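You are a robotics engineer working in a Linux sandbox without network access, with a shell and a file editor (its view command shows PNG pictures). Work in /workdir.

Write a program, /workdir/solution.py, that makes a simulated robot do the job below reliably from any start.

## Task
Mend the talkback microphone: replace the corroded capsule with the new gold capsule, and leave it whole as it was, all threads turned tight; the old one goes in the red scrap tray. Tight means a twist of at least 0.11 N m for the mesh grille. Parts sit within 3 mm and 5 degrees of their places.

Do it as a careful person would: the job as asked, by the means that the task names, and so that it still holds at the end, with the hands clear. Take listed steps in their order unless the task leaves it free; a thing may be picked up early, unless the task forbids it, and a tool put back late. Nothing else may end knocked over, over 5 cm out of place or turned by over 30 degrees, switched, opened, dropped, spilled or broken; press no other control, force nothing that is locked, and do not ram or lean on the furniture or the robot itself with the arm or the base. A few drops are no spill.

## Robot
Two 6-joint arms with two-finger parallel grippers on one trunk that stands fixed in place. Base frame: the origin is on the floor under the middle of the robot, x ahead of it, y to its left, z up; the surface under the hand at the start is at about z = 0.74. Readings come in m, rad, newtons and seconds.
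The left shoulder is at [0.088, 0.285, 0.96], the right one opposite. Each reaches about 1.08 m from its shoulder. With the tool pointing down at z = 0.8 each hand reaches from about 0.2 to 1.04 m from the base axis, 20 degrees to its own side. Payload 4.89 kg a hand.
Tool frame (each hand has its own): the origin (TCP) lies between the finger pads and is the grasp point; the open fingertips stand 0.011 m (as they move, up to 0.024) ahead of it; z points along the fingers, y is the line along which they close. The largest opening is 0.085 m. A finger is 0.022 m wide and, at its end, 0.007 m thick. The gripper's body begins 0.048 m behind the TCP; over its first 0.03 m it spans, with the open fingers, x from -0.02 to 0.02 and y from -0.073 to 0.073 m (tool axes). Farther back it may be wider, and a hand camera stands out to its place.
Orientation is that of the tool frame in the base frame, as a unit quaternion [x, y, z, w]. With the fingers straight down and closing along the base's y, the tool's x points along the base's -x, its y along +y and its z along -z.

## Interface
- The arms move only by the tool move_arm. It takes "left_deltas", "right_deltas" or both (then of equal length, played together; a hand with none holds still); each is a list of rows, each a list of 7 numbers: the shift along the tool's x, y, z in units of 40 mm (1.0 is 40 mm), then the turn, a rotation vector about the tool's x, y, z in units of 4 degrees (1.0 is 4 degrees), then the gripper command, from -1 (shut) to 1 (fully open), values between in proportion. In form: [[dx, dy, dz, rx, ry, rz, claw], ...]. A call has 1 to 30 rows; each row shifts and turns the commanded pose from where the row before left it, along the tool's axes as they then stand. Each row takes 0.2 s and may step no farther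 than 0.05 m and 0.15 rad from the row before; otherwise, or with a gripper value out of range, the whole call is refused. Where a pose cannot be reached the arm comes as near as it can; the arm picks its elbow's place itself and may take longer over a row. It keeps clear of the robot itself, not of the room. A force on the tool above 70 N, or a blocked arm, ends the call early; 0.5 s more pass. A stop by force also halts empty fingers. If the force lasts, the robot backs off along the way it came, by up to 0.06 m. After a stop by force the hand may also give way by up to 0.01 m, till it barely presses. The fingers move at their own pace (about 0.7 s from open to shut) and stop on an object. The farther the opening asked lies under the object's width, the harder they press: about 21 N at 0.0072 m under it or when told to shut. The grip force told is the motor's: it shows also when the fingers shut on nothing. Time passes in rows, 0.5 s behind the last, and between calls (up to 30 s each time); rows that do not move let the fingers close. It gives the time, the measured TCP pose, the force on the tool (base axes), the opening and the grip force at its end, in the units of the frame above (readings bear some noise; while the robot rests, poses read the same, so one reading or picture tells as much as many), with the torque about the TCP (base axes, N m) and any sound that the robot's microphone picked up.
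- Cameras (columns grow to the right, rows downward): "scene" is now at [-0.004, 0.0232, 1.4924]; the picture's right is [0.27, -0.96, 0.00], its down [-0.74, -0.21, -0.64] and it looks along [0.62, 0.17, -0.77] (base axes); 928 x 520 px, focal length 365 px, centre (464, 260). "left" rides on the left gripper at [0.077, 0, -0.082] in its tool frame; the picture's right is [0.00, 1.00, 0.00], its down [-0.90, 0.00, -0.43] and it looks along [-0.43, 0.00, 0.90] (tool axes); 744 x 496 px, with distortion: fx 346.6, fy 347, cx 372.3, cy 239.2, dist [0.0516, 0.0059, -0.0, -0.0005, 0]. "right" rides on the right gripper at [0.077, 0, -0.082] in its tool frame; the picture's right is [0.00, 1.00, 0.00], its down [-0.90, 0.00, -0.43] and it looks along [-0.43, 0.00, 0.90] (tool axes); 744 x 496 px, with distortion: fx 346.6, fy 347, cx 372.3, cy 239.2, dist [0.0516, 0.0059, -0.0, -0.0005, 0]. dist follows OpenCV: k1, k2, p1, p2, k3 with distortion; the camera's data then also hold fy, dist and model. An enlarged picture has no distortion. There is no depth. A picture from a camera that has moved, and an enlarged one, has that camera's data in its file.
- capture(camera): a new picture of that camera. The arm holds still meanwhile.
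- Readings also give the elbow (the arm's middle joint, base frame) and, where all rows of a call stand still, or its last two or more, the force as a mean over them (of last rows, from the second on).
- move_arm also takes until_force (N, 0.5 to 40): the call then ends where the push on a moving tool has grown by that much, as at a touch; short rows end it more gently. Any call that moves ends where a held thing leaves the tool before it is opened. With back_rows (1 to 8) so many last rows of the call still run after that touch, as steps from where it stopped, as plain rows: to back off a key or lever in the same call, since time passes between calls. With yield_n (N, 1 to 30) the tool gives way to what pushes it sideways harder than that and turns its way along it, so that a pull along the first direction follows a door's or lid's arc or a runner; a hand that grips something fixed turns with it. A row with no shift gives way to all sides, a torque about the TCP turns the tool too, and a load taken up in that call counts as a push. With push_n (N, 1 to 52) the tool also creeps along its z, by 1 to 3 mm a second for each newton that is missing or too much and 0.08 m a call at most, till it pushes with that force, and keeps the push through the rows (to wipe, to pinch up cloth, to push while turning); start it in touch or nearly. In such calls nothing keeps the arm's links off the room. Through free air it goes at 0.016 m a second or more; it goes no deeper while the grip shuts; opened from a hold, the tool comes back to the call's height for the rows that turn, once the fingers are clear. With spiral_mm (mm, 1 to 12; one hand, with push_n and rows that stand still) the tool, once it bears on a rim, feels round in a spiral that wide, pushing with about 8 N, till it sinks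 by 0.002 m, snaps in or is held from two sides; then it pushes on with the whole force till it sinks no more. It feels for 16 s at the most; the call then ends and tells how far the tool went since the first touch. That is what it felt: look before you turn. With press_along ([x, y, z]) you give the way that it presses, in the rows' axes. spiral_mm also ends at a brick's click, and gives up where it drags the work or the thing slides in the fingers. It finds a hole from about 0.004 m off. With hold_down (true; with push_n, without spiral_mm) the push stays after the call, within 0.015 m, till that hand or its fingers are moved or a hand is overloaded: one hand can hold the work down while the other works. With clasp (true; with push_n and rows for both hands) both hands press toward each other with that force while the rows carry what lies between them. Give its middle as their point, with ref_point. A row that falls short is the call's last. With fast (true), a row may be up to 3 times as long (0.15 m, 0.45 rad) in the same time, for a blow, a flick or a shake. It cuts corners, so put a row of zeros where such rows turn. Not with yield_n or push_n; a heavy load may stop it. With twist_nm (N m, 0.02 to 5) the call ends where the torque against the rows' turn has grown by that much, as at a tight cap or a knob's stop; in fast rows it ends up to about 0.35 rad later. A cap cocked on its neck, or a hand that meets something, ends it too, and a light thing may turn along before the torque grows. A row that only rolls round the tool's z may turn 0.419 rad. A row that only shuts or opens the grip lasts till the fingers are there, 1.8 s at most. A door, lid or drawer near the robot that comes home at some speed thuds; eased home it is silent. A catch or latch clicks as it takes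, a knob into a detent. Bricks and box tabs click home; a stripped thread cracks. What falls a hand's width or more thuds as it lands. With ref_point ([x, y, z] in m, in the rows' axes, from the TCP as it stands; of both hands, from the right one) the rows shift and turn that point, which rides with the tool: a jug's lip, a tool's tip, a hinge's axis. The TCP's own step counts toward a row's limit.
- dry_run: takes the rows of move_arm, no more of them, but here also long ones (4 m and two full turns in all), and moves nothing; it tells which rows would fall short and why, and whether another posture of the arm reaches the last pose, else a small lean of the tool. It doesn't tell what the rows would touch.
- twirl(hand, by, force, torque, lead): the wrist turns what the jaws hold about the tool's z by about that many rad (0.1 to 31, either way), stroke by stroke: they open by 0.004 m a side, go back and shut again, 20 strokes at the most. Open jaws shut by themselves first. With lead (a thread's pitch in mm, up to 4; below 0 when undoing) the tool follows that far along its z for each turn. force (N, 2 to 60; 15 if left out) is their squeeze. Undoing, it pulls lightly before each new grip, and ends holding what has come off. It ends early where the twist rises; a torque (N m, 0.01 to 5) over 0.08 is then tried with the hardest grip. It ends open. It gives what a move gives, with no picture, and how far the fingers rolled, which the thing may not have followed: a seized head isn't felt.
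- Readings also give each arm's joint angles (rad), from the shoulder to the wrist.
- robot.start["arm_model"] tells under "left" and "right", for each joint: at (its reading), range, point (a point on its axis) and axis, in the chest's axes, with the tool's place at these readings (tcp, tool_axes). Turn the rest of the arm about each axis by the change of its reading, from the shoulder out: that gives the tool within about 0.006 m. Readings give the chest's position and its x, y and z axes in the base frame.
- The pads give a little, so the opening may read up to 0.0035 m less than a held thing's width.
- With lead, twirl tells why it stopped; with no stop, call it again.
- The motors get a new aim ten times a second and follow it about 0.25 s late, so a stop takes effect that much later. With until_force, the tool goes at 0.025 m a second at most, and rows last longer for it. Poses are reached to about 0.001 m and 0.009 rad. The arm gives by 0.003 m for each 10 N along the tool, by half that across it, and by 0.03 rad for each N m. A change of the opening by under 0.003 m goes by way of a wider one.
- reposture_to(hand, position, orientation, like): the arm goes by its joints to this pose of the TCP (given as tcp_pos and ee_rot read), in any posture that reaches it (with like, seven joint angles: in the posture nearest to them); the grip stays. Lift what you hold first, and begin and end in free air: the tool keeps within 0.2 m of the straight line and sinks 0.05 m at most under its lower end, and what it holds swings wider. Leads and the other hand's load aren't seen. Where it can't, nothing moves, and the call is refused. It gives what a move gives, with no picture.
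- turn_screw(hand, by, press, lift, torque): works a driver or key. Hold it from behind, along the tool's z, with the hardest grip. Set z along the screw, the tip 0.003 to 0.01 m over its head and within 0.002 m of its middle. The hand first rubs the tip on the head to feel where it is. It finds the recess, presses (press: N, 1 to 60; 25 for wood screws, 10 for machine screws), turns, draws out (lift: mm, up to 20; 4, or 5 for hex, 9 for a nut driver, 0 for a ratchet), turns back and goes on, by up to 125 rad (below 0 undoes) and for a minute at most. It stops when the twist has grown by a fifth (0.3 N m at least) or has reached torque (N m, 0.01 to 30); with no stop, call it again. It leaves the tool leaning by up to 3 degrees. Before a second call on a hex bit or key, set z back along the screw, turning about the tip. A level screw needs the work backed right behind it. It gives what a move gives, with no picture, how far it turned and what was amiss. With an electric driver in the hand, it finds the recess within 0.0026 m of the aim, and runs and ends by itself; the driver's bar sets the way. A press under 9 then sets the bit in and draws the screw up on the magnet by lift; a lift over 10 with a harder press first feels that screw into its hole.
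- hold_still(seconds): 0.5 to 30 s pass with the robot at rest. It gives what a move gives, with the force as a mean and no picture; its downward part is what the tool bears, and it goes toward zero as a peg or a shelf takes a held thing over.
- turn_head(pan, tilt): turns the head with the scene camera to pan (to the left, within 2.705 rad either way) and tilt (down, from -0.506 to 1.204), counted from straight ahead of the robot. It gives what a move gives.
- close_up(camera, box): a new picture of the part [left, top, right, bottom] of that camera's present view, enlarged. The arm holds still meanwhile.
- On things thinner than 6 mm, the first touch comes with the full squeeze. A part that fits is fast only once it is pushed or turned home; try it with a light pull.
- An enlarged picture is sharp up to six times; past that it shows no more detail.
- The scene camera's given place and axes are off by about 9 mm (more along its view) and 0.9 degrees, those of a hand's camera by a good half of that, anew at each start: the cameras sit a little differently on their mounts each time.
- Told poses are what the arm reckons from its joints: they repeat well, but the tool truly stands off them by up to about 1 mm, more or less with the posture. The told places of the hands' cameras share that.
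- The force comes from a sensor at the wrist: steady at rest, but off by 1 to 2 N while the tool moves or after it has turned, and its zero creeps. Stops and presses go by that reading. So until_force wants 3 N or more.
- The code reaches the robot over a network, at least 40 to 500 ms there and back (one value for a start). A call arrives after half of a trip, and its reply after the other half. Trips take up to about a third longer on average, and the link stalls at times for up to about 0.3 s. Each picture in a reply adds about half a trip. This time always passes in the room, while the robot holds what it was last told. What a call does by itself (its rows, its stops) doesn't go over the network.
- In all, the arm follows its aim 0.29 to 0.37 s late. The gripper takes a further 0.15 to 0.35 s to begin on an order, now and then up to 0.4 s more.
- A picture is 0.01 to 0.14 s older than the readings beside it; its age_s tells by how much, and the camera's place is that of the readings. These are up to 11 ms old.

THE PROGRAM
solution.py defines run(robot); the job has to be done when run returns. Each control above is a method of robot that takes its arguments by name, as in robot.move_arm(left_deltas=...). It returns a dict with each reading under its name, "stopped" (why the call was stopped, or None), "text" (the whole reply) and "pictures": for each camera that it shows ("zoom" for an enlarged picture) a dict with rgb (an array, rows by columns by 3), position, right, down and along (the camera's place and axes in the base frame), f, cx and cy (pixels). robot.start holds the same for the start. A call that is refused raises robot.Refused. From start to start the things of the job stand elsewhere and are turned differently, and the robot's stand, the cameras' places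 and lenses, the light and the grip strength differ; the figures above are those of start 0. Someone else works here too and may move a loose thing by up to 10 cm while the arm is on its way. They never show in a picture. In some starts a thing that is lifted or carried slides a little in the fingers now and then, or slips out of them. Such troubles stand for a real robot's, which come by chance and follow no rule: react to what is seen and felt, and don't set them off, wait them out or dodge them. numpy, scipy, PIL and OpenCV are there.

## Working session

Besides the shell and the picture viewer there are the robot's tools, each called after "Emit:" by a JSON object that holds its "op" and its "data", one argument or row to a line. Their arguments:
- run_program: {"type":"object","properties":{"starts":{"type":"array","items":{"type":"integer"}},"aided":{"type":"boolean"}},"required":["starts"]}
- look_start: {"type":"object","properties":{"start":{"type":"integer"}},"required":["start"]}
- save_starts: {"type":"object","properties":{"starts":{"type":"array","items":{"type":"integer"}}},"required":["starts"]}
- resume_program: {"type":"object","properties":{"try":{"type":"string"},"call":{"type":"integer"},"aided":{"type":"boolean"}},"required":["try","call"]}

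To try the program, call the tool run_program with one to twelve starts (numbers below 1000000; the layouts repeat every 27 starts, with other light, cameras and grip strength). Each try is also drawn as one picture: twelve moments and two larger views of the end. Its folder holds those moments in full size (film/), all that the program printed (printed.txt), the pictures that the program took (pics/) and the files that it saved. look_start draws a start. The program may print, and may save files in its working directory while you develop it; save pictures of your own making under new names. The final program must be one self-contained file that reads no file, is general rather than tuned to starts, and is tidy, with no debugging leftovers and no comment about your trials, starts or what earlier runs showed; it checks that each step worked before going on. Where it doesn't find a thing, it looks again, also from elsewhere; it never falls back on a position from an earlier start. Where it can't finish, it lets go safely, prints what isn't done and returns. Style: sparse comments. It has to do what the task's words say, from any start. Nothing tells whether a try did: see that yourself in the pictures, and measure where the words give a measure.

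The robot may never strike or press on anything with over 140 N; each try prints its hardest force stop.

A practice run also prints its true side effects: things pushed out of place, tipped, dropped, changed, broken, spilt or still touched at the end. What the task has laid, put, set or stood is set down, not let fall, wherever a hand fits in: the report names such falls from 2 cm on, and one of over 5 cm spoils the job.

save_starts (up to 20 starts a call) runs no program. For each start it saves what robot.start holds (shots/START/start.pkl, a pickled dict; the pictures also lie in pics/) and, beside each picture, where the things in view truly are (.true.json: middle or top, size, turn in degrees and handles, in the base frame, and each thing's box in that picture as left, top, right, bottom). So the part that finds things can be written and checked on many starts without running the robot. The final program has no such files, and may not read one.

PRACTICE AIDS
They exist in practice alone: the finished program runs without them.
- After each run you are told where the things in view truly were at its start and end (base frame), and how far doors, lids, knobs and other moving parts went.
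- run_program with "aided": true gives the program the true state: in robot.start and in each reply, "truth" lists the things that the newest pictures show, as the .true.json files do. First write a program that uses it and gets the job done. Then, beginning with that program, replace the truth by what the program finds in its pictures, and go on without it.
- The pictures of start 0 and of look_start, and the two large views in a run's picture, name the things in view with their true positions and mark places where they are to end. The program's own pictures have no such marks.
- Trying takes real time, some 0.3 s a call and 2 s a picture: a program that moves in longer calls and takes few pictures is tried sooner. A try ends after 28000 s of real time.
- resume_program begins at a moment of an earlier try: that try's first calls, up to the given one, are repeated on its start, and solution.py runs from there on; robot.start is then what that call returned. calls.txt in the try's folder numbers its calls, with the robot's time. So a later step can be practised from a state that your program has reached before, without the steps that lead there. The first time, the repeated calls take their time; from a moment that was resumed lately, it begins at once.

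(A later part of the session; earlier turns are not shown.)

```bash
            if support < 0.45:
                self.find(stand, self.measure_stand)
                continue
            stand.pose = pose
            if apart(pose.pos, aim.pos) < 0.004:
                return
        raise Trouble(f"the {stand.name} does not stay in place")

    def set_down(self, spot, floor, axes):
        for _ in range(3):
            self.check_hold()
            free = self.arm.move(self.over(spot, floor - 0.006, axes), speed=0.018, until_force=4)
            self.check_grip()
            if free or self.foot() < floor + 0.0025:
                break
        self.release()

    def release(self):
        thing, self.held = self.held, None
        thing.pose = self.carried()
        self.arm.grip(thing.opening - 0.004)
        self.withdraw(thing.span()[1])

    def withdraw(self, top):
        self.go(self.arm.told.raised(max(top + 0.04 - self.arm.told.pos[2], 0.005)), speed=0.08)

    def put_aside(self):
        spot = self.bench.free_spot(self.held, [self.arm, self.arms[0]])
        _, axes = self.landing(self.arm, self.held, self.hold, self.arm.told.axes, spot,
                               self.bench.obstacles())
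        self.travel(self.over(spot, TABLE + 0.022, axes))
        self.set_down(spot, TABLE, axes)

    def park(self, thing):
        """Moves a thing to a free spot, turning it towards upright on the way."""
        lean = 60 if thing.pose.tilt() > 0 else 30
        plan = cheapest(self.plan(arm, thing, self.bench.free_spot(thing, [arm, self.arms[0]]), lean, True)
                        for arm in self.arms)
        self.pick(thing, plan)
        self.travel(self.over(plan.spot, TABLE + 0.022, plan.axes))
        self.set_down(plan.spot, TABLE, plan.axes)

    def fetch(self, thing, arms, most_lean):
        """Takes a loose part up for the microphone. Gives the hand's axes for fitting it."""
        for _ in range(4):
            self.find(thing, self.measure_part)
            if thing.pose.tilt() == 0:
                spot = at_height(self.bench.mic.near, TABLE + 0.12)
                plan = cheapest(self.plan(arm, thing, spot, most_lean) for arm in arms)
                if plan.arm:
                    self.pick(thing, plan)
                    return plan.axes
            self.park(thing)
        raise Trouble(f"the {thing.name} could not be stood up")

    def free_hand(self):
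        """Leaves the hand empty and in free air."""
        if self.held:
            self.arm.grip(0)
            self.check_grip()
            self.lift()
            self.put_aside()
        else:
            if self.arm.opening == 0:
                self.arm.grip(float(self.arm.read("finger_gap")) + 0.012)
            self.withdraw(TABLE + 0.12)


def cheapest(plans):
    return min(plans, key=lambda plan: plan.cost)


def grasps(thing, across, most_lean, right_up):
    """Poses for gripping a round thing across its axis, each with the swing that rights it.

    One grasp can turn it by about a quarter, so what is upside down is laid on its side first.
    """
    axis, tilt = thing.pose.axes[:, 2], thing.pose.tilt()
    angle = right_up * (tilt if tilt < 2 else tilt - np.pi / 2)
    pivots = [unit(np.cross(axis, UP))] if 0 < tilt < 3 else \
        [turn(yaw * UP) @ across for yaw in np.radians(range(0, 360 if angle else 180, 15))]
    points = thing.pose.carry(thing.points)
    for pivot in pivots:
        swing = turn(pivot * angle)
        pads = thing.pose.carry(thing.hold * UP - thing.half)
        for up in (swing[2], UP):
            pads = pads + up * max(0.019 - pads @ up + np.min(points @ up), 0)
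        for lean in np.radians(range(-most_lean, most_lean + 1, 10)):
            along = turn(pivot * lean) @ -UP
            if (swing @ along)[2] < -0.45:
                pos = pads - 0.012 * along + (tilt == 0) * 0.011 * abs(np.sin(lean)) * UP
                for closing in (pivot, -pivot):
                    yield Pose(pos, np.column_stack([np.cross(closing, along), closing, along])), swing

E
cat > dev/g_job.py <<'E'

class Repair(Handler):
    """The job itself. Each step is chosen by what a fresh look shows on top of the microphone."""

    PITCH = 0.001
    STROKE = 5.4

    def __init__(self, robot):
        super().__init__(robot)
        self.neck = neck()
        self.scrapped = self.inserted = self.lined = self.tight = self.checked = False

    def snapped(self):
        """The capsule snaps as it seats, and pops if it is levered loose again."""
        return self.inserted and self.link.heard.rfind("snap") > self.link.heard.rfind("pop")

    def left_to_do(self):
        steps = {"corroded capsule into the scrap tray": self.scrapped,
                 "gold capsule snapped in": self.snapped(),
                 "foam liner put back": self.lined,
                 "mesh grille screwed back on tight": self.tight,
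                 "last check": self.checked}
        return [step for step, done in steps.items() if not done]

    def survey(self):
        bench = self.bench
        for self.arm in self.arms:
            self.rest()
        wanted = bench.mic, bench.tray, bench.new
        for whole, view in self.overviews():
            bench.note(whole, 1.5)
            for thing in wanted:
                if not thing.pose:
                    for spot in self.spot(view, thing, np.array([0.65, 0, TABLE]), 0.55)[:1]:
                        thing.pose = thing.resting(spot)
            bench.note(view, 1.5)
            if all(thing.pose for thing in wanted):
                self.arms.sort(key=lambda arm: apart(arm.base, bench.mic.near))
                return
        raise Trouble("the microphone, the tray or the gold capsule is not in sight")

    def top_part(self):
        """What is uppermost on the microphone."""
        bench = self.bench
        self.use(self.arms[0])
        self.find(bench.mic, self.measure_stand)
        for roll in (0, 1.2, -1.2):
            views = [self.view_of(at_height(bench.mic.near, TABLE + 0.09), 0.08, roll, 0.045)]
            play = 0.002 if roll else 0.0001
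            trials = [(thing, *refine(views, thing, thing.resting(bench.mic.near, foot),
                                      (play, play, 0.004), (20 * play, 20 * play, 0), 0.005))
                      for thing in (self.neck, bench.old, bench.new, bench.liner, bench.grille)
                      for foot in np.arange(thing.seat, thing.entry + 0.005, 0.009)]
            thing, pose, support = max(trials, key=lambda trial: trial[2])
            if support > 0.55:
                thing.pose = Pose(pose.pos, np.eye(3)) if pose.tilt() < 0.1 else pose
                return thing
        raise Trouble("what is on the microphone cannot be made out")

    def straddle_grille(self):
        grille = self.bench.grille
        pos = at_height(grille.near, grille.span()[0] + grille.hold + 0.012)
        self.straddle(grille, Plan(0, self.arm, self.arm.posed(pos)))

    def unscrew(self):
        """Undoes the grille stroke by stroke, until a light pull brings it along."""
        arm, grille = self.arm, self.bench.grille
        strokes = 4 if grille.span()[0] < grille.seat + 2 * self.PITCH else 1
        self.straddle_grille()
        centre = arm.pose().pos
        for stroke in range(1, 8):
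            arm.spin(self.STROKE / 2 - arm.roll(arm.told))
            arm.align(Pose(at_height(centre, arm.pose().pos[2]), arm.pose().axes))
            self.close_on(grille)
            arm.spin(-self.STROKE, self.PITCH * self.STROKE / (2 * np.pi), step=0.2)
            start = arm.told
            if stroke >= strokes:
                if arm.move(start.raised(0.01), speed=0.007, until_force=5):
                    return
                self.go(start, speed=0.02)
            grille.pose, self.held = self.carried(), None
            arm.grip(grille.opening)
        raise Trouble("the mesh grille does not come off its thread")

    def take_off_grille(self):
        grille = self.bench.grille
        self.tight = False
        if grille.span()[0] > grille.seat + 0.006:
            self.park(grille)
        else:
            self.unscrew()
            self.lift()
            self.put_aside()

    def scrap(self, loose):
        bench = self.bench
        self.find(bench.tray, self.measure_stand)
        if loose:
            self.find(bench.old, self.measure_part)
        floor = TABLE + 0.004
        plan = cheapest(self.plan(arm, bench.old, at_height(bench.tray.near, floor)) for arm in self.arms)
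        if not plan.arm:
            self.park(bench.old)
            return
        self.pick(bench.old, plan)
        self.bring_over(bench.tray, floor + 0.045, plan.axes)
        self.set_down(bench.tray.near, floor, plan.axes)
        self.scrapped = self.in_tray()

    def in_tray(self):
        bench = self.bench
        self.find(bench.tray, self.measure_stand)
        bench.old.near = bench.tray.near
        self.find(bench.old, self.measure_part)
        inside = np.all(np.abs(bench.tray.pose.inverse().carry(bench.old.near)[:2]) < (0.03, 0.04))
        return inside and bench.old.span()[0] < TABLE + 0.01

    def offer(self, thing, arms, most_lean):
        """Fetches a part and lines it up on the microphone, just short of touching."""
        mic = self.bench.mic
        axes = self.fetch(thing, arms, most_lean)
        self.bring_over(mic, thing.entry + 0.022, axes)
        self.check_hold()
        goal = self.over(mic.near, thing.entry + 0.003, axes)
        if self.arm.move(goal, speed=0.025, until_force=4):
            self.arm.align(goal)
        self.check_grip()

    def sunk(self, level):
        """Whether the held part's foot is down at a level."""
        self.check_grip()
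        if abs(self.foot() - level) > 0.002:
            self.check_hold()
        return self.foot() < level + 0.002

    def snap_in(self):
        self.inserted, self.link.heard = True, ""
        self.arm.push_down(10, 5, spiral_mm=4)
        if not (self.sunk(self.held.seat) and self.snapped()):
            raise Trouble("the gold capsule did not snap in")
        self.release()

    def press_capsule(self):
        new = self.bench.new
        if new.pose.tilt() > 0 or apart(new.near, self.bench.mic.near) > 0.003:
            self.park(new)
            return
        self.straddle(new, self.plan(self.arm, new, at_height(new.near, TABLE + 0.12)))
        self.close_on(new)
        self.snap_in()

    def slide_on(self, level):
        """Lets the held part sink with a light push, giving way sideways."""
        for _ in range(5):
            before = self.arm.pose().pos[2]
            self.arm.push_down(4, 15, yield_n=1)
            self.check_grip()
            if self.foot() < level + 0.0007 or before - self.arm.pose().pos[2] < 0.001:
                break
        return self.sunk(level)

    def fit_liner(self):
        liner = self.bench.liner
        self.offer(liner, self.arms[:1], 0)
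        if not self.slide_on(liner.seat):
            raise Trouble("the foam liner did not slide over the capsule")
        self.release()

    def fit_grille(self):
        grille = self.bench.grille
        self.offer(grille, self.arms[:1], 0)
        thread = grille.seat + 3 * self.PITCH
        if not self.slide_on(thread) and self.foot() < self.neck.seat + 0.003:
            self.arm.push_down(6, 5, spiral_mm=2.5)
        if not self.sunk(thread):
            raise Trouble("the mesh grille did not reach its thread")
        self.release()

    def tighten(self):
        arm, grille = self.arm, self.bench.grille
        self.straddle_grille()
        if not any(arm.twirl(by=22, force=25, lead=1000 * self.PITCH, torque=0.17) for _ in range(2)):
            raise Trouble("the thread of the mesh grille does not take")
        # The sensor's zero shifts as the wrist rolls, so the twist is measured in small steps.
        arm.grip(0)
        zero = arm.read("torque")[2]
        for _ in range(20):
            arm.spin(0.03)
            if arm.read("torque")[2] - zero > 0.25:
                break
        twist = arm.read("torque")[2]
        arm.grip(grille.opening)
        self.tight = twist - arm.read("torque")[2] > 0.16
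        self.withdraw(grille.span()[1])
        if not self.tight:
            raise Trouble("the mesh grille does not get tight")

    def step(self):
        bench = self.bench
        if any(thing.near is None for thing in (bench.mic, bench.tray, bench.new)):
            self.survey()
        top = self.top_part()
        proud = top.span()[0] - top.seat
        if top is not bench.grille:
            self.lined = top is bench.liner and self.snapped() and proud < 0.003
        if top is bench.old or (top is self.neck and not self.scrapped):
            self.scrap(loose=top is self.neck)
        elif top is self.neck:
            self.offer(bench.new, self.arms, 30)
            self.snap_in()
        elif top is bench.new and not self.snapped():
            self.press_capsule()
        elif top is bench.new:
            self.fit_liner()
        elif top is bench.liner and not self.lined:
            self.park(bench.liner)
        elif top is bench.liner:
            self.fit_grille()
        elif not self.snapped() or proud > 0.006:
            self.take_off_grille()
        elif not self.tight or proud > 0.002:
            self.tighten()
        elif self.in_tray():
            self.checked = True
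        else:
            self.scrap(loose=True)

    def recover(self):
        for _ in range(3):
            try:
                self.free_hand()
                return
            except Trouble as trouble:
                print(f"While freeing the hand: {trouble}.")
        if self.held:
            self.arm.move(self.arm.told.raised(TABLE - self.foot()), speed=0.025, until_force=4)
            self.release()


def run(robot):
    repair = Repair(robot)
    setbacks = 0
    try:
        for _ in range(30):
            if repair.checked or setbacks > 10:
                break
            try:
                repair.step()
            except Trouble as trouble:
                print(f"Setback: {trouble}.")
                setbacks += 1
                repair.recover()
        repair.rest()
    except Trouble as trouble:
        print(f"Stopped: {trouble}.")
    missing = repair.left_to_do()
    print("Not done: " + "; ".join(missing) + "." if missing else "The microphone is mended.")
E
python3 - <<'E'
s=open('dev/a_head.py').read()
s=s.replace('''    def inverse(self):''','''    def tilt(self):
        return angle_between(self.axes[:, 2], UP)

    def inverse(self):''')
open('dev/a_head.py','w').write(s)
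s=open('dev/d_fit.py').read()
i=s.index('class Thing'); j=s.index('    def looks')
s=s[:i]+'''class Thing:
    """A thing made of convex pieces.

    above and below are what shows best of it when it stands upright or upside
    down. hold is the height on it for the pads. Its foot meets the microphone
    at the level entry and sits home at seat. pose is that of its middle while it
    is known to stand there; near is where it was last.
    """

    def __init__(self, name, body, above=None, below=None, hold=0, seat=0, depth=0, bore=0):
        self.name, self.hold, self.bore = name, hold, bore
        self.seat, self.entry = TABLE + seat, TABLE + seat + depth
        self.body, self.above, self.below = body, above or body, below or body
        _, self.radius, self.height = np.vstack(body.pieces).max(0)
        self.opening = 2 * self.radius + 0.02
        self.level = np.vstack(self.above.pieces)[:, 2].mean()
        self.half = UP * self.height / 2
        self.points = np.vstack(body.pieces) - self.half
        self._pose = self.near = None

    @property
    def pose(self):
        return self._pose

    @pose.setter
    def pose(self, pose):
        self._pose = pose
        if pose:
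            self.near = pose.pos

'''+s[j:]
s=s.replace('grid = around + np.stack','grid = at_height(around, TABLE + thing.level) + np.stack')
s=s.replace('hold=0.024, seat=0.06)','hold=0.024, seat=0.06, depth=0.008)').replace('seat=0.068, bore','seat=0.068, depth=0.026, bore').replace('seat=0.058)','seat=0.058, depth=0.044)')
s=s.replace('post = lathe((20, 24), (20, 40), (20, 58), (16, 68))','post = lathe((20, 24), (20, 40), (20, 58), (12, 85), (12, 102))')
open('dev/d_fit.py','w').write(s)
E
cat > dev/harness.py <<'E'

import sys as _sys, time as _time, traceback as _tb
_run=run
def _fmt(x):
    if isinstance(x,Thing): return x.name
    if isinstance(x,Plan): return f'Plan({x.cost:.2f},{x.arm and x.arm.side},{x.grasp and _fmt(x.grasp)},roll {x.arm and x.arm.roll(x.grasp).round(2)},{x.spot})'
    if isinstance(x,Pose): return f'P({x.pos},{np.degrees(x.tilt()):.1f})'
    if isinstance(x,Arm): return x.side
    if isinstance(x,View): return 'view'
    if isinstance(x,(float,np.floating)): return f'{x:.4f}'
    if isinstance(x,np.ndarray): return str(x) if x.ndim==1 else 'M'
    if isinstance(x,(list,tuple)): return '['+','.join(_fmt(y) for y in x)+']'
    if callable(x): return getattr(x,'__name__','f')
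    return str(x) if not isinstance(x,(Handler,Bench)) else ''
def run(robot):
    L=Logged(robot); stack=[]; G=globals()
    TN={'microphone':'talkback microphone','scrap tray':'red scrap tray'}
    def err(t,p):
        T=L.truth.get(TN.get(t.name,t.name))
        return f" ERR {t.name} {((p.pos-T['centre'])*1000).round(1)} tilt {np.degrees(p.tilt()):.1f}/{T['tilt']}" if T and p else ''
    def wrap(f,name):
        def g(*a,**k):
            stack.append(name); L.tag='/'.join(stack[1:]); t=_time.process_time()
            try: r=f(*a,**k)
            except Trouble as e: L.say('  '*len(stack),'!!',name,e); raise
            finally: stack.pop(); L.tag='/'.join(stack[1:])
            if name=='refine' and (('locate' in stack) or (stack[-1]=='top_part' and r[1]<0.4) or (stack[-1]=='check_hold' and r[1]<0.3)): return r
            x=''
            if name in('refine','locate'): x=err(a[1],r[0]); a=a[1:3]
            if name=='check_hold': x=f' hold {a[0].hold.pos*1000}'+err(a[0].held,a[0].carried())
            if name=='calibrate': x=f' mount {a[0].arm.mount*1000}'+err(a[1],a[1].pose)
            if name=='fit':
                if stack[-1]!='calibrate': return r
                a=()
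            if name=='align': x=f' miss {(a[0].pose().pos-a[1].pos)*1000}'; a=()
            if name=='sunk': x=f' foot {a[0].foot():.4f}'
            L.say('  '*len(stack),'>',name,_fmt(a),'->',_fmt(r),x,f'cpu{_time.process_time()-t:.1f}')
            return r
        return g
    for n in ('refine','locate','sightings','fit'): G[n]=wrap(G[n],n)
    for c,ns in ((Handler,'calibrate find measure_stand measure_part plan straddle check_hold bring_over set_down park fetch put_aside free_hand lift release'),(Repair,'step survey top_part unscrew scrap in_tray offer sunk snap_in press_capsule fit_liner fit_grille tighten recover'),(Arm,'align'),(Bench,'free_spot')):
        for n in ns.split(): setattr(c,n,wrap(getattr(c,n),n))
    if '_patch' in G: _patch(L)
    try: _run(L)
    except Exception: _tb.print_exc(file=_sys.stdout)
    finally: L.save()
E
cat > dev/build.sh <<'E'
#!/bin/bash
# build.sh [dev [patch]]
cd /workdir
cat dev/a_head.py dev/c_view.py dev/d_fit.py dev/e_arm.py dev/f_handle.py dev/g_job.py > dev/final.py
if [ -n "$1" ]; then cat dev/final.py dev/logger.py dev/harness.py $2 > solution.py; else cp dev/final.py solution.py; fi
python3 -c "import ast;ast.parse(open('solution.py').read())"; wc -l dev/final.py
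E
chmod +x dev/build.sh; dev/build.sh dev
cat > /tmp/a.py <<'E'
import sys,time; sys.path.insert(0,'dev')
from util import *
from final import *
ims=[]
for r in sorted(glob.glob('runs/01[16]_*')):
    L=load(r); E=[e for e in L if e['tag']=='scene']; b=Bench(); t0=time.time()
    whole,view=[View(e['pic']) for e in E]; b.note(whole,1.5)
    for t,n in ((b.mic,'talkback microphone'),(b.tray,'red scrap tray'),(b.new,'gold capsule')):
        S=sightings(view,t,np.array([.65,0,TABLE]),.55,b.placed(t)); c=[e['truth'][n]['centre'] for e in L if n in e['truth']][0]
        print(r,n,[(((s-c)*1000).round()[:2],b.on_table(s,t.radius+.03)) for s in S])
        t.pose=t.resting(S[0])
    b.note(view,1.5); print(time.time()-t0)
    im=np.zeros((*b.free.shape,3),np.uint8); im[b.bare()>0]=(90,70,40)
    for p in b.obstacles().data: im[int(round((p[1]+.8)/.005)),int(round((p[0]-.2)/.005))]=(min(255,(p[2]-.74)*900),120,255-min(255,(p[2]-.74)*900))
    ims.append(np.rot90(im)[:,::-1].copy())
mont(ims,4,480,ar=.7)
E
python3 /tmp/a.py
```

```text
1256 dev/final.py
runs/011_start1 talkback microphone [(array([11.,  7.]), np.True_), (array([ 166., -506.]), np.True_), (array([ 228., -349.]), np.True_)]
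runs/011_start1 red scrap tray [(array([35.,  4.]), np.True_)]
runs/011_start1 gold capsule [(array([34.,  8.]), np.True_)]
0.40743088722229004
runs/011_start11 talkback microphone [(array([-1., -8.]), np.True_)]
runs/011_start11 red scrap tray [(array([ 12., -17.]), np.True_)]
runs/011_start11 gold capsule [(array([  6., -13.]), np.True_)]
0.3826417922973633
runs/011_start2 talkback microphone [(array([3., 2.]), np.True_)]
runs/011_start2 red scrap tray [(array([21.,  1.]), np.True_)]
runs/011_start2 gold capsule [(array([18.,  0.]), np.True_)]
0.3666081428527832
runs/011_start3 talkback microphone [(array([-3., -2.]), np.True_), (array([ 155., -380.]), np.True_)]
runs/011_start3 red scrap tray [(array([12.,  1.]), np.True_)]
runs/011_start3 gold capsule [(array([ 7., -2.]), np.True_)]
0.3915987014770508
runs/011_start4 talkback microphone [(array([3., 2.]), np.True_), (array([ 105., -394.]), np.True_), (array([ 513., -238.]), np.True_)]
runs/011_start4 red scrap tray [(array([20., -4.]), np.True_)]
runs/011_start4 gold capsule [(array([ 6., -5.]), np.True_), (array([ 467., -254.]), np.False_), (array([ 232., -253.]), np.True_)]
0.3909122943878174
runs/011_start5 talkback microphone [(array([-36.,   5.]), np.True_), (array([ 437., -388.]), np.True_), (array([ 119., -395.]), np.True_)]
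runs/011_start5 red scrap tray [(array([-34.,  14.]), np.True_)]
runs/011_start5 gold capsule [(array([-25.,  13.]), np.True_)]
0.41179466247558594
runs/016_start16 talkback microphone [(array([-2.,  0.]), np.True_), (array([ 178., -475.]), np.True_), (array([ 241., -325.]), np.True_)]
runs/016_start16 red scrap tray [(array([12.,  2.]), np.True_)]
runs/016_start16 gold capsule [(array([9., 3.]), np.True_)]
0.3938100337982178
runs/016_start19 talkback microphone [(array([ 12., -13.]), np.True_), (array([ 140., -512.]), np.True_), (array([ 503., -323.]), np.False_)]
runs/016_start19 red scrap tray [(array([ 29., -14.]), np.True_)]
runs/016_start19 gold capsule [(array([ 24., -17.]), np.True_)]
0.37617063522338867
runs/016_start24 talkback microphone [(array([ 6., -5.]), np.True_), (array([ 541., -275.]), np.True_), (array([ 120., -406.]), np.True_)]
runs/016_start24 red scrap tray [(array([18., -5.]), np.True_)]
runs/016_start24 gold capsule [(array([14., -2.]), np.True_), (array([ 439., -348.]), np.False_), (array([ 577., -234.]), np.False_)]
0.4915320873260498
runs/016_start6 talkback microphone [(array([-24.,  11.]), np.True_), (array([ 469., -288.]), np.True_), (array([  76., -430.]), np.True_)]
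runs/016_start6 red scrap tray [(array([-13.,  16.]), np.True_)]
runs/016_start6 gold capsule [(array([-13.,  15.]), np.True_), (array([ 290., -342.]), np.False_)]
0.37166762351989746
runs/016_start7 talkback microphone [(array([-1., -1.]), np.True_), (array([ 122., -445.]), np.True_), (array([ 531., -293.]), np.True_)]
runs/016_start7 red scrap tray [(array([15., -2.]), np.True_)]
runs/016_start7 gold capsule [(array([11., -3.]), np.True_), (array([ 190., -344.]), np.True_)]
0.4166862964630127
runs/016_start8 talkback microphone [(array([-19.,  21.]), np.True_), (array([ 467., -280.]), np.True_), (array([  45., -400.]), np.True_)]
runs/016_start8 red scrap tray [(array([-10.,  23.]), np.True_)]
runs/016_start8 gold capsule [(array([-10.,  25.]), np.True_), (array([ 520., -260.]), np.False_)]
0.4063222408294678
```

View /workdir/v/m.png

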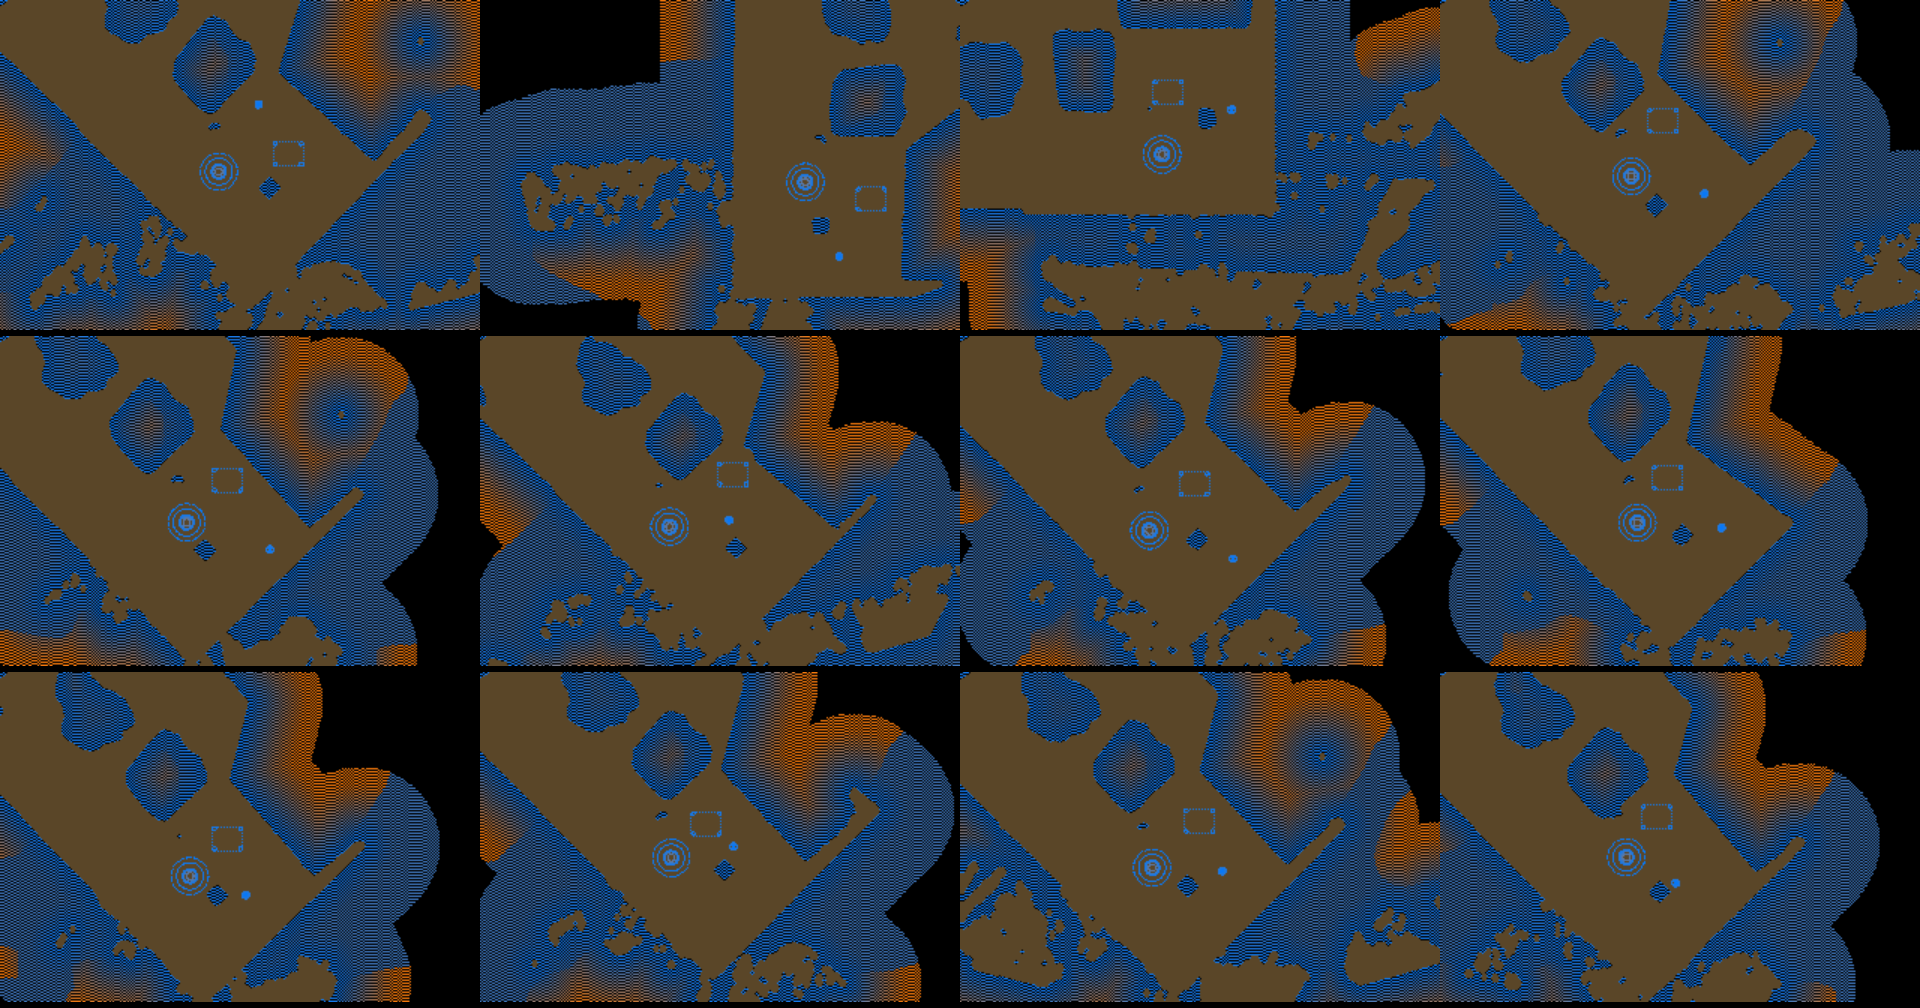

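```bash
cd /workdir && ls dev && cat dev/build.sh && cat dev/a_head.py dev/c_view.py
```

```text
a_head.py
build.sh
c_view.py
cal.py
collect.py
collect2.py
d_fit.py
e_arm.py
f_handle.py
final.py
g_job.py
harness.py
logger.py
model.py
mont.py
mounts.pkl
old
paint.py
util.py
x0.py
#!/bin/bash
# build.sh [dev [patch]]
cd /workdir
cat dev/a_head.py dev/c_view.py dev/d_fit.py dev/e_arm.py dev/f_handle.py dev/g_job.py > dev/final.py
if [ -n "$1" ]; then cat dev/final.py dev/logger.py dev/harness.py $2 > solution.py; else cp dev/final.py solution.py; fi
python3 -c "import ast;ast.parse(open('solution.py').read())"; wc -l dev/final.py
"""Replaces the capsule of the talkback microphone.

The microphone is a stack: a capsule that snaps into the neck, a foam liner
over it and a mesh grille that screws onto the neck.
"""
from typing import NamedTuple

import cv2
import numpy as np
from scipy import ndimage
from scipy.optimize import least_squares
from scipy.spatial import cKDTree
from scipy.spatial.transform import Rotation

TABLE = 0.74
UP = np.array([0.0, 0.0, 1.0])
WIDEST = 0.085


class Trouble(Exception):
    """A step did not work out."""


class Pose(NamedTuple):
    pos: np.ndarray
    axes: np.ndarray

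    def carry(self, points):
        return points @ self.axes.T + self.pos

    def raised(self, height):
        return Pose(self.pos + height * UP, self.axes)

    def tilt(self):
        return angle_between(self.axes[:, 2], UP)

    def inverse(self):
        return Pose(-self.pos @ self.axes, self.axes.T)

    def __matmul__(self, other):
        return Pose(self.carry(other.pos), self.axes @ other.axes)


def unit(v):
    return np.asarray(v, float) / np.linalg.norm(v)


def turn(vector):
    return Rotation.from_rotvec(vector).as_matrix()


def heading(angle):
    return np.array([np.cos(angle), np.sin(angle), 0.0])


def angle_between(a, b):
    return np.arccos(np.clip(a @ b, -1, 1))


def apart(a, b):
    return np.hypot(a[0] - b[0], a[1] - b[1])


def at_height(point, z):
    return np.array([point[0], point[1], z])


def disc(radius):
    return cv2.getStructuringElement(cv2.MORPH_ELLIPSE, (2 * int(radius) + 1,) * 2)


def opened(mask, radius):
    return cv2.morphologyEx(mask.astype(np.uint8), cv2.MORPH_OPEN, disc(radius))


def closed(mask, radius):
    return cv2.morphologyEx(mask.astype(np.uint8), cv2.MORPH_CLOSE, disc(radius))


def sample(image, pixels):
    pixels = np.atleast_2d(pixels[..., 0]), np.atleast_2d(pixels[..., 1])
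    return cv2.remap(image.astype(np.float32, copy=False), *np.float32(pixels), cv2.INTER_LINEAR)


class View:
    """A picture, its camera, and its pixels sorted by colour."""

    def __init__(self, picture, mount=np.zeros(6), hidden=()):
        self.picture, self.hidden = picture, list(hidden)
        self.focal = np.array([picture["f"], picture.get("fy", picture["f"])])
        self.centre = np.array([picture["cx"], picture["cy"]]) - 0.5
        self.lens = np.array(picture.get("dist", np.zeros(5)), float)
        self.size = np.array(picture["rgb"].shape[1::-1])
        self.remount(mount)
        self.sort_colours()

    def remount(self, mount):
        """Corrects the told camera pose by a shift and a turn in its own axes."""
        axes = np.column_stack([self.picture[k] for k in ("right", "down", "along")])
        self.place = self.picture["position"] + axes @ mount[:3]
        self.axes = axes @ turn(mount[3:])

    def project(self, points):
        local = (points - self.place) @ self.axes
        depth = np.maximum(local[..., 2], 0.01)
        x, y = np.clip(local[..., 0] / depth, -4, 4), np.clip(local[..., 1] / depth, -4, 4)
        k1, k2, p1, p2, k3 = self.lens
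        r = x * x + y * y
        gain = 1 + r * (k1 + r * (k2 + r * k3)) + 2 * (p1 * y + p2 * x)
        return np.stack([x * gain + p2 * r, y * gain + p1 * r], -1) * self.focal + self.centre

    def scale(self, point):
        """Pixels to the metre at a point."""
        return self.focal[0] / max((point - self.place) @ self.axes[:, 2], 0.03)

    def shows(self, pixels, margin=0):
        return np.all((pixels >= margin) & (pixels <= self.size - 1 - margin), -1)

    def covered(self, bodies, margin=0):
        mask = np.zeros(self.size[::-1], np.uint8)
        for points in bodies:
            cv2.fillConvexPoly(mask, cv2.convexHull(np.int32(self.project(points).round())), 1)
        return cv2.dilate(mask, disc(margin)) > 0

    def sort_colours(self):
        rgb = cv2.GaussianBlur(self.picture["rgb"].astype(np.float32), (0, 0), 0.9)
        hue, sat, value = cv2.split(cv2.cvtColor(rgb / 255, cv2.COLOR_RGB2HSV))
        tan = (hue > 20) & (hue < 60) & (sat > 0.32) & (sat < 0.62)
        if tan.sum() < 500:
            tan[:] = True
        # The table's wood serves as the reference for colour and brightness.
        wood = np.median(rgb[tan & (value >= np.median(value[tan]))], axis=0)
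        rgb *= np.float32([1.0, 0.85, 0.61]) / np.maximum(wood, 1)
        hue, sat, value = cv2.split(cv2.cvtColor(rgb, cv2.COLOR_RGB2HSV))
        self.tint = (rgb + 0.03) / (rgb + 0.03).sum(2, keepdims=True)
        self.light = np.log(rgb[..., 1] + 0.1)
        rough = cv2.morphologyEx(self.light, cv2.MORPH_CLOSE, disc(4)) \
            - cv2.morphologyEx(self.light, cv2.MORPH_OPEN, disc(4))

        def hues(low, high):
            return (hue - low) % 360 < high - low

        blue = hues(198, 235) & (sat > 0.2) & (value > 0.1)
        steel = (sat < 0.27) & ~blue
        self.masks = {
            "wood": hues(24, 52) & (sat > 0.3) & (sat < 0.58) & (value > 0.35) & (rough < 0.25),
            "paper": steel & (value > 0.6),
            "steel": steel,
            "blue": blue,
            "red": hues(-15, 14) & (sat > 0.45) & (value > 0.15),
            "gold": hues(24, 60) & (sat > 0.64) & (value > 0.12),
            "green": hues(70, 168) & (sat > 0.18) & (value > 0.06),
            "mesh": opened(closed(((rough > 0.17) | steel) & (sat < 0.6) & ~blue, 3), 4) > 0,
        }
```

```bash
cd /workdir && cat dev/d_fit.py
```

```text
def lathe(*profile):
    """Points of a convex round body, from pairs of radius and height in mm."""
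    angles = np.linspace(0, 2 * np.pi, 60, endpoint=False)
    return np.array([(r * np.cos(a), r * np.sin(a), h) for r, h in profile for a in angles]) / 1000


def box(xs, ys, zs):
    return np.array([(x, y, z) for x in xs for y in ys for z in zs]) / 1000


class Looks(NamedTuple):
    colour: str
    pieces: list
    screens: list = []


class Thing:
    """A thing made of convex pieces.

    above and below are what shows best of it when it stands upright or upside
    down. hold is the height on it for the pads. Its foot meets the microphone
    at the level entry and sits home at seat. pose is that of its middle while it
    is known to stand there; near is where it was last.
    """

    def __init__(self, name, body, above=None, below=None, hold=0, seat=0, depth=0, bore=0):
        self.name, self.hold, self.bore = name, hold, bore
        self.seat, self.entry = TABLE + seat, TABLE + seat + depth
        self.body, self.above, self.below = body, above or body, below or body
        _, self.radius, self.height = np.vstack(body.pieces).max(0)
        self.opening = 2 * self.radius + 0.02
        self.level = np.vstack(self.above.pieces)[:, 2].mean()
        self.half = UP * self.height / 2
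        self.points = np.vstack(body.pieces) - self.half
        self._pose = self.near = None

    @property
    def pose(self):
        return self._pose

    @pose.setter
    def pose(self, pose):
        self._pose = pose
        if pose:
            self.near = pose.pos

    def looks(self, axes):
        colour, *groups = \
            self.above if axes[2, 2] > 0.95 else self.below if axes[2, 2] < -0.95 else self.body
        return Looks(colour, *([piece - self.half for piece in group] for group in groups))

    def resting(self, spot, floor=TABLE, axes=np.eye(3)):
        return Pose(at_height(spot, floor - np.min(self.points @ axes[2])), axes)

    def span(self, pose=None):
        heights = (pose or self.pose).carry(self.points)[:, 2]
        return heights.min(), heights.max()


def depth_in(corners, pixels):
    """How far pixels lie inside the convex hull of some corners."""
    hull = cv2.convexHull(np.float32(corners))[:, 0]
    along = np.roll(hull, -1, 0) - hull
    inward = along[:, ::-1] * [-1, 1] / (np.linalg.norm(along, axis=1, keepdims=True) + 1e-9)
    return (pixels @ inward.T - np.sum(hull * inward, 1)).min(1)


def outline(view, thing, pose):
    """The visible silhouette: points of the body, their pixels and outward normals."""
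    _, pieces, screens = thing.looks(pose.axes)
    flats = [view.project(pose.carry(piece)) for piece in pieces + screens]
    flats += [view.project(corners) for corners in view.hidden]
    found = []
    for piece, flat in zip(pieces, flats):
        order = cv2.convexHull(np.float32(flat), returnPoints=False)[:, 0]
        order = np.append(order, order[0])
        sides = np.diff(flat[order], axis=0)
        lengths = np.linalg.norm(sides, axis=1) + 1e-9
        ends = np.cumsum(lengths)
        marks = np.arange(0, ends[-1], view.scale(pose.pos) * thing.radius / 14)
        i = np.searchsorted(ends, marks)
        back = ((ends[i] - marks) / lengths[i])[:, None]
        points = back * piece[order[i]] + (1 - back) * piece[order[i + 1]]
        pixels = view.project(pose.carry(points))
        normals = sides[i, ::-1] * [1, -1] / lengths[i, None]
        keep = view.shows(pixels, 6)
        for other in flats:
            if other is not flat:
                keep &= depth_in(other, pixels) < -1
        found.append((points[keep], pixels[keep], normals[keep]))
    return [np.vstack(column) for column in zip(*found)]


def edges(view, thing, pose, reach):
    """Silhouette points with the nearby edge in the picture, its normal and its clearness."""
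    points, pixels, normals = outline(view, thing, pose)
    if not len(points):
        return points, pixels, normals, np.zeros(0)
    colour = thing.looks(pose.axes).colour
    count = int(reach * view.scale(pose.pos)) + 6
    steps = np.arange(-count, count + 1)
    lines = pixels[:, None] + steps[:, None] * normals[:, None]
    member = sample(view.masks[colour], lines)
    values = member[..., None] if colour == "mesh" else sample(view.tint, lines)
    slope = np.linalg.norm(np.gradient(values, axis=1), axis=2) * view.shows(lines, 2)
    trust = 0.35 + 0.65 * np.clip(member[:, :-10] - member[:, 10:], 0, 1)
    best = np.argmax(slope[:, 5:-5] * trust, axis=1)
    near = best[:, None] + np.arange(3, 8)
    weights = np.take_along_axis(slope, near, 1) ** 2 + 1e-12
    shift = np.sum(weights * steps[near], 1) / weights.sum(1)
    clear = np.minimum(np.sqrt(weights[:, 2]) / 0.006, 1) * trust[np.arange(len(best)), best]
    return points, pixels + shift[:, None] * normals, normals, clear


def fit(sights, spread, reach):
    """Adjusts some numbers until the silhouettes that follow from them lie on edges.

    sights(numbers) lists view, thing and pose; spread is the numbers' likely
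    size. Gives the numbers, and the share of the silhouettes that is borne out.
    """
    def errors(change):
        return np.concatenate([
            np.sum((view.project(pose.carry(points)) - pixels) * normals, 1) / view.scale(pose.pos)
            for (view, _, pose), (points, pixels, normals, _) in zip(sights(change * spread), found)])

    def cost(change):
        error = errors(change) / (0.25 * width)
        return np.append(clear * np.sign(error) * np.sqrt(np.log1p(error ** 2)), change)

    change = np.zeros(len(spread))
    for width in np.geomspace(reach, 0.0012, 5):
        found = [edges(*sight, width) for sight in sights(change * spread)]
        clear = np.concatenate([lines[3] for lines in found])
        if len(clear) < 20:
            return change * spread, 0.0
        change = least_squares(cost, change, xtol=1e-3, ftol=1e-3, max_nfev=10).x
    return change * spread, np.mean(clear * np.exp(-(errors(change) / 0.0008) ** 2))


def refine(views, thing, pose, shift, swing=(0, 0, 0), reach=0.008):
    """The pose that suits the pictures best near a given one, and how well it does."""
    def changed(numbers):
        return Pose(pose.pos + numbers[:3], turn(numbers[3:]) @ pose.axes)

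    numbers, support = fit(lambda numbers: [(view, thing, changed(numbers)) for view in views],
                           np.array([*shift, *swing]), reach)
    return changed(numbers), support


def sightings(view, thing, around, radius, others=()):
    """Places near a point where a patch of the thing's colour and size shows, best first."""
    cell = thing.radius / 7
    offsets = np.arange(-radius - 21 * cell, radius + 21 * cell, cell)
    grid = at_height(around, TABLE + thing.level) + np.stack(np.meshgrid(offsets, offsets, [0]), -1)[:, :, 0]
    pixels = view.project(grid)
    seen = sample(~view.covered(view.hidden), pixels)

    def share(colour, inner, outer):
        distance = np.hypot(*np.mgrid[-21:22, -21:22]) / 7
        kernel = np.float32((distance >= inner) & (distance < outer))
        count = cv2.filter2D(sample(view.masks[colour], pixels) * seen, -1, kernel)
        return count / np.maximum(cv2.filter2D(seen, -1, kernel), 0.6 * kernel.sum())

    colour = thing.body.colour
    ring = (1.3, 1.8) if thing.radius > 0.04 else (2.2, 3)
    score = share(colour, 0, 1.1) * (0.6 + 0.6 * share("wood", *ring)) - share(colour, *ring)
    score *= np.linalg.norm(grid - around, axis=2) < radius
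    for other in others:
        score *= 1 - 0.6 * sample(view.covered([other.pose.carry(other.points)], 3), pixels)
    spots = []
    while score.max() > 0.27 and len(spots) < 3:
        peak = grid[np.unravel_index(score.argmax(), score.shape)]
        near = np.linalg.norm(grid - peak, axis=2) < 2.5 * thing.radius
        spots.append(grid[near & (score > 0.8 * score.max())].mean(0))
        score[near] = 0
    return spots


def crossing(views, spots):
    """The point nearest to the lines from each camera through its spot."""
    rays = [unit(spot - view.place) for view, spot in zip(views, spots)]
    flats = [np.eye(3) - np.outer(ray, ray) for ray in rays]
    return np.linalg.solve(sum(flats), sum(flat @ spot for flat, spot in zip(flats, spots)))


def mouth_on_top(views, thing, pose):
    """Whether a cup's dark hollow shows at the end that this pose takes for its top."""
    vote = 0.0
    for view in views:
        facing = unit(view.place - pose.pos) @ pose.axes[:, 2]
        rim, inside = (
            sample(view.light, view.project(pose.carry(lathe((r, 0)) + np.sign(facing) * thing.half)))
            for r in 1000 * thing.bore + np.array([1.5, -2.5]))
        vote += facing * abs(facing) * np.clip(np.median(rim - inside) - 0.12, -0.2, 0.2)
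    return vote > 0


def locate(views, thing, spot):
    """A loose part's pose, whichever way up it is, and how well the pictures bear it out."""
    def attempt(floor, tilt, bearing=0.0, swing=0.3):
        start = thing.resting(spot, floor, turn(tilt * heading(bearing)))
        pose, support = refine(views, thing, start, [0.005, 0.005, 0.002], [swing] * 3, 0.012)
        return pose, support - 15 * min(abs(thing.span(pose)[0] - TABLE - 0.001), 0.008)

    pose, support = attempt(TABLE, 0, swing=0.01)
    for floor in (TABLE, TABLE + 0.016):
        if support < 0.7 or thing.span(pose)[0] < TABLE - 0.003:
            trials = [attempt(floor, tilt, swing=0.05) for tilt in (0, np.pi)]
            trials += [attempt(floor, tilt, i * np.pi / 4) for tilt in (1.57, 2.4) for i in range(8)]
            pose, support = max([(pose, support), *trials], key=lambda trial: trial[1])
    if thing.bore and mouth_on_top(views, thing, pose):
        flipped = Pose(pose.pos, pose.axes * [1, -1, -1])
        pose, support = refine(views, thing, flipped, [0.003] * 3, [0.1] * 3, 0.004)
    return pose, support


def microphone():
    foot = lathe((61.7, 12.8), (45, 18), (25, 24))
    post = lathe((20, 24), (20, 40), (20, 58), (12, 85), (12, 102))
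    return Thing("microphone", Looks("blue", [lathe((62, 0)), foot, post]),
                 Looks("blue", [foot], [lathe((24, 20), (24, 122))]))


def neck():
    return Thing("bare neck", Looks("steel", [lathe((16, 0))]), seat=0.068)


def capsule(name, colour):
    can = lathe((11, 8), (12, 9), (12, 21), (12, 33.4), (11.4, 34))
    peg = lathe((3.8, 0), (4.7, 1), (4.7, 8))
    return Thing(name, Looks(colour, [can, peg]), Looks(colour, [can]), hold=0.024, seat=0.06, depth=0.008)


def liner():
    cup = lathe((16, 0), (16, 16), (16, 31.8), (13, 34))
    return Thing("foam liner", Looks("gold", [cup]), hold=0.02, seat=0.068, depth=0.026, bore=0.0128)


def grille():
    ring, cap = lathe((21.5, 0), (21.5, 11)), lathe((19.45, 55.8), (11, 59), (1, 60.5))
    mesh = np.vstack([lathe((20.5, 11), (20.5, 30), (20.5, 48)), cap])
    return Thing("mesh grille", Looks("mesh", [ring, mesh]), Looks("steel", [cap]),
                 Looks("steel", [lathe((21, 0))]), hold=0.034, seat=0.058, depth=0.044)


def tray():
    corners = [lathe((6, 0), (6, 24))[::5] + corner for corner in box((-34, 34), (-44, 44), [0])]
    rim = [box((-40, 40), range(-40, 41, 10), [24]), box(range(-30, 31, 10), (-50, 50), [24])]
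    return Thing("scrap tray", Looks("red", [np.vstack(corners + rim)]))
```

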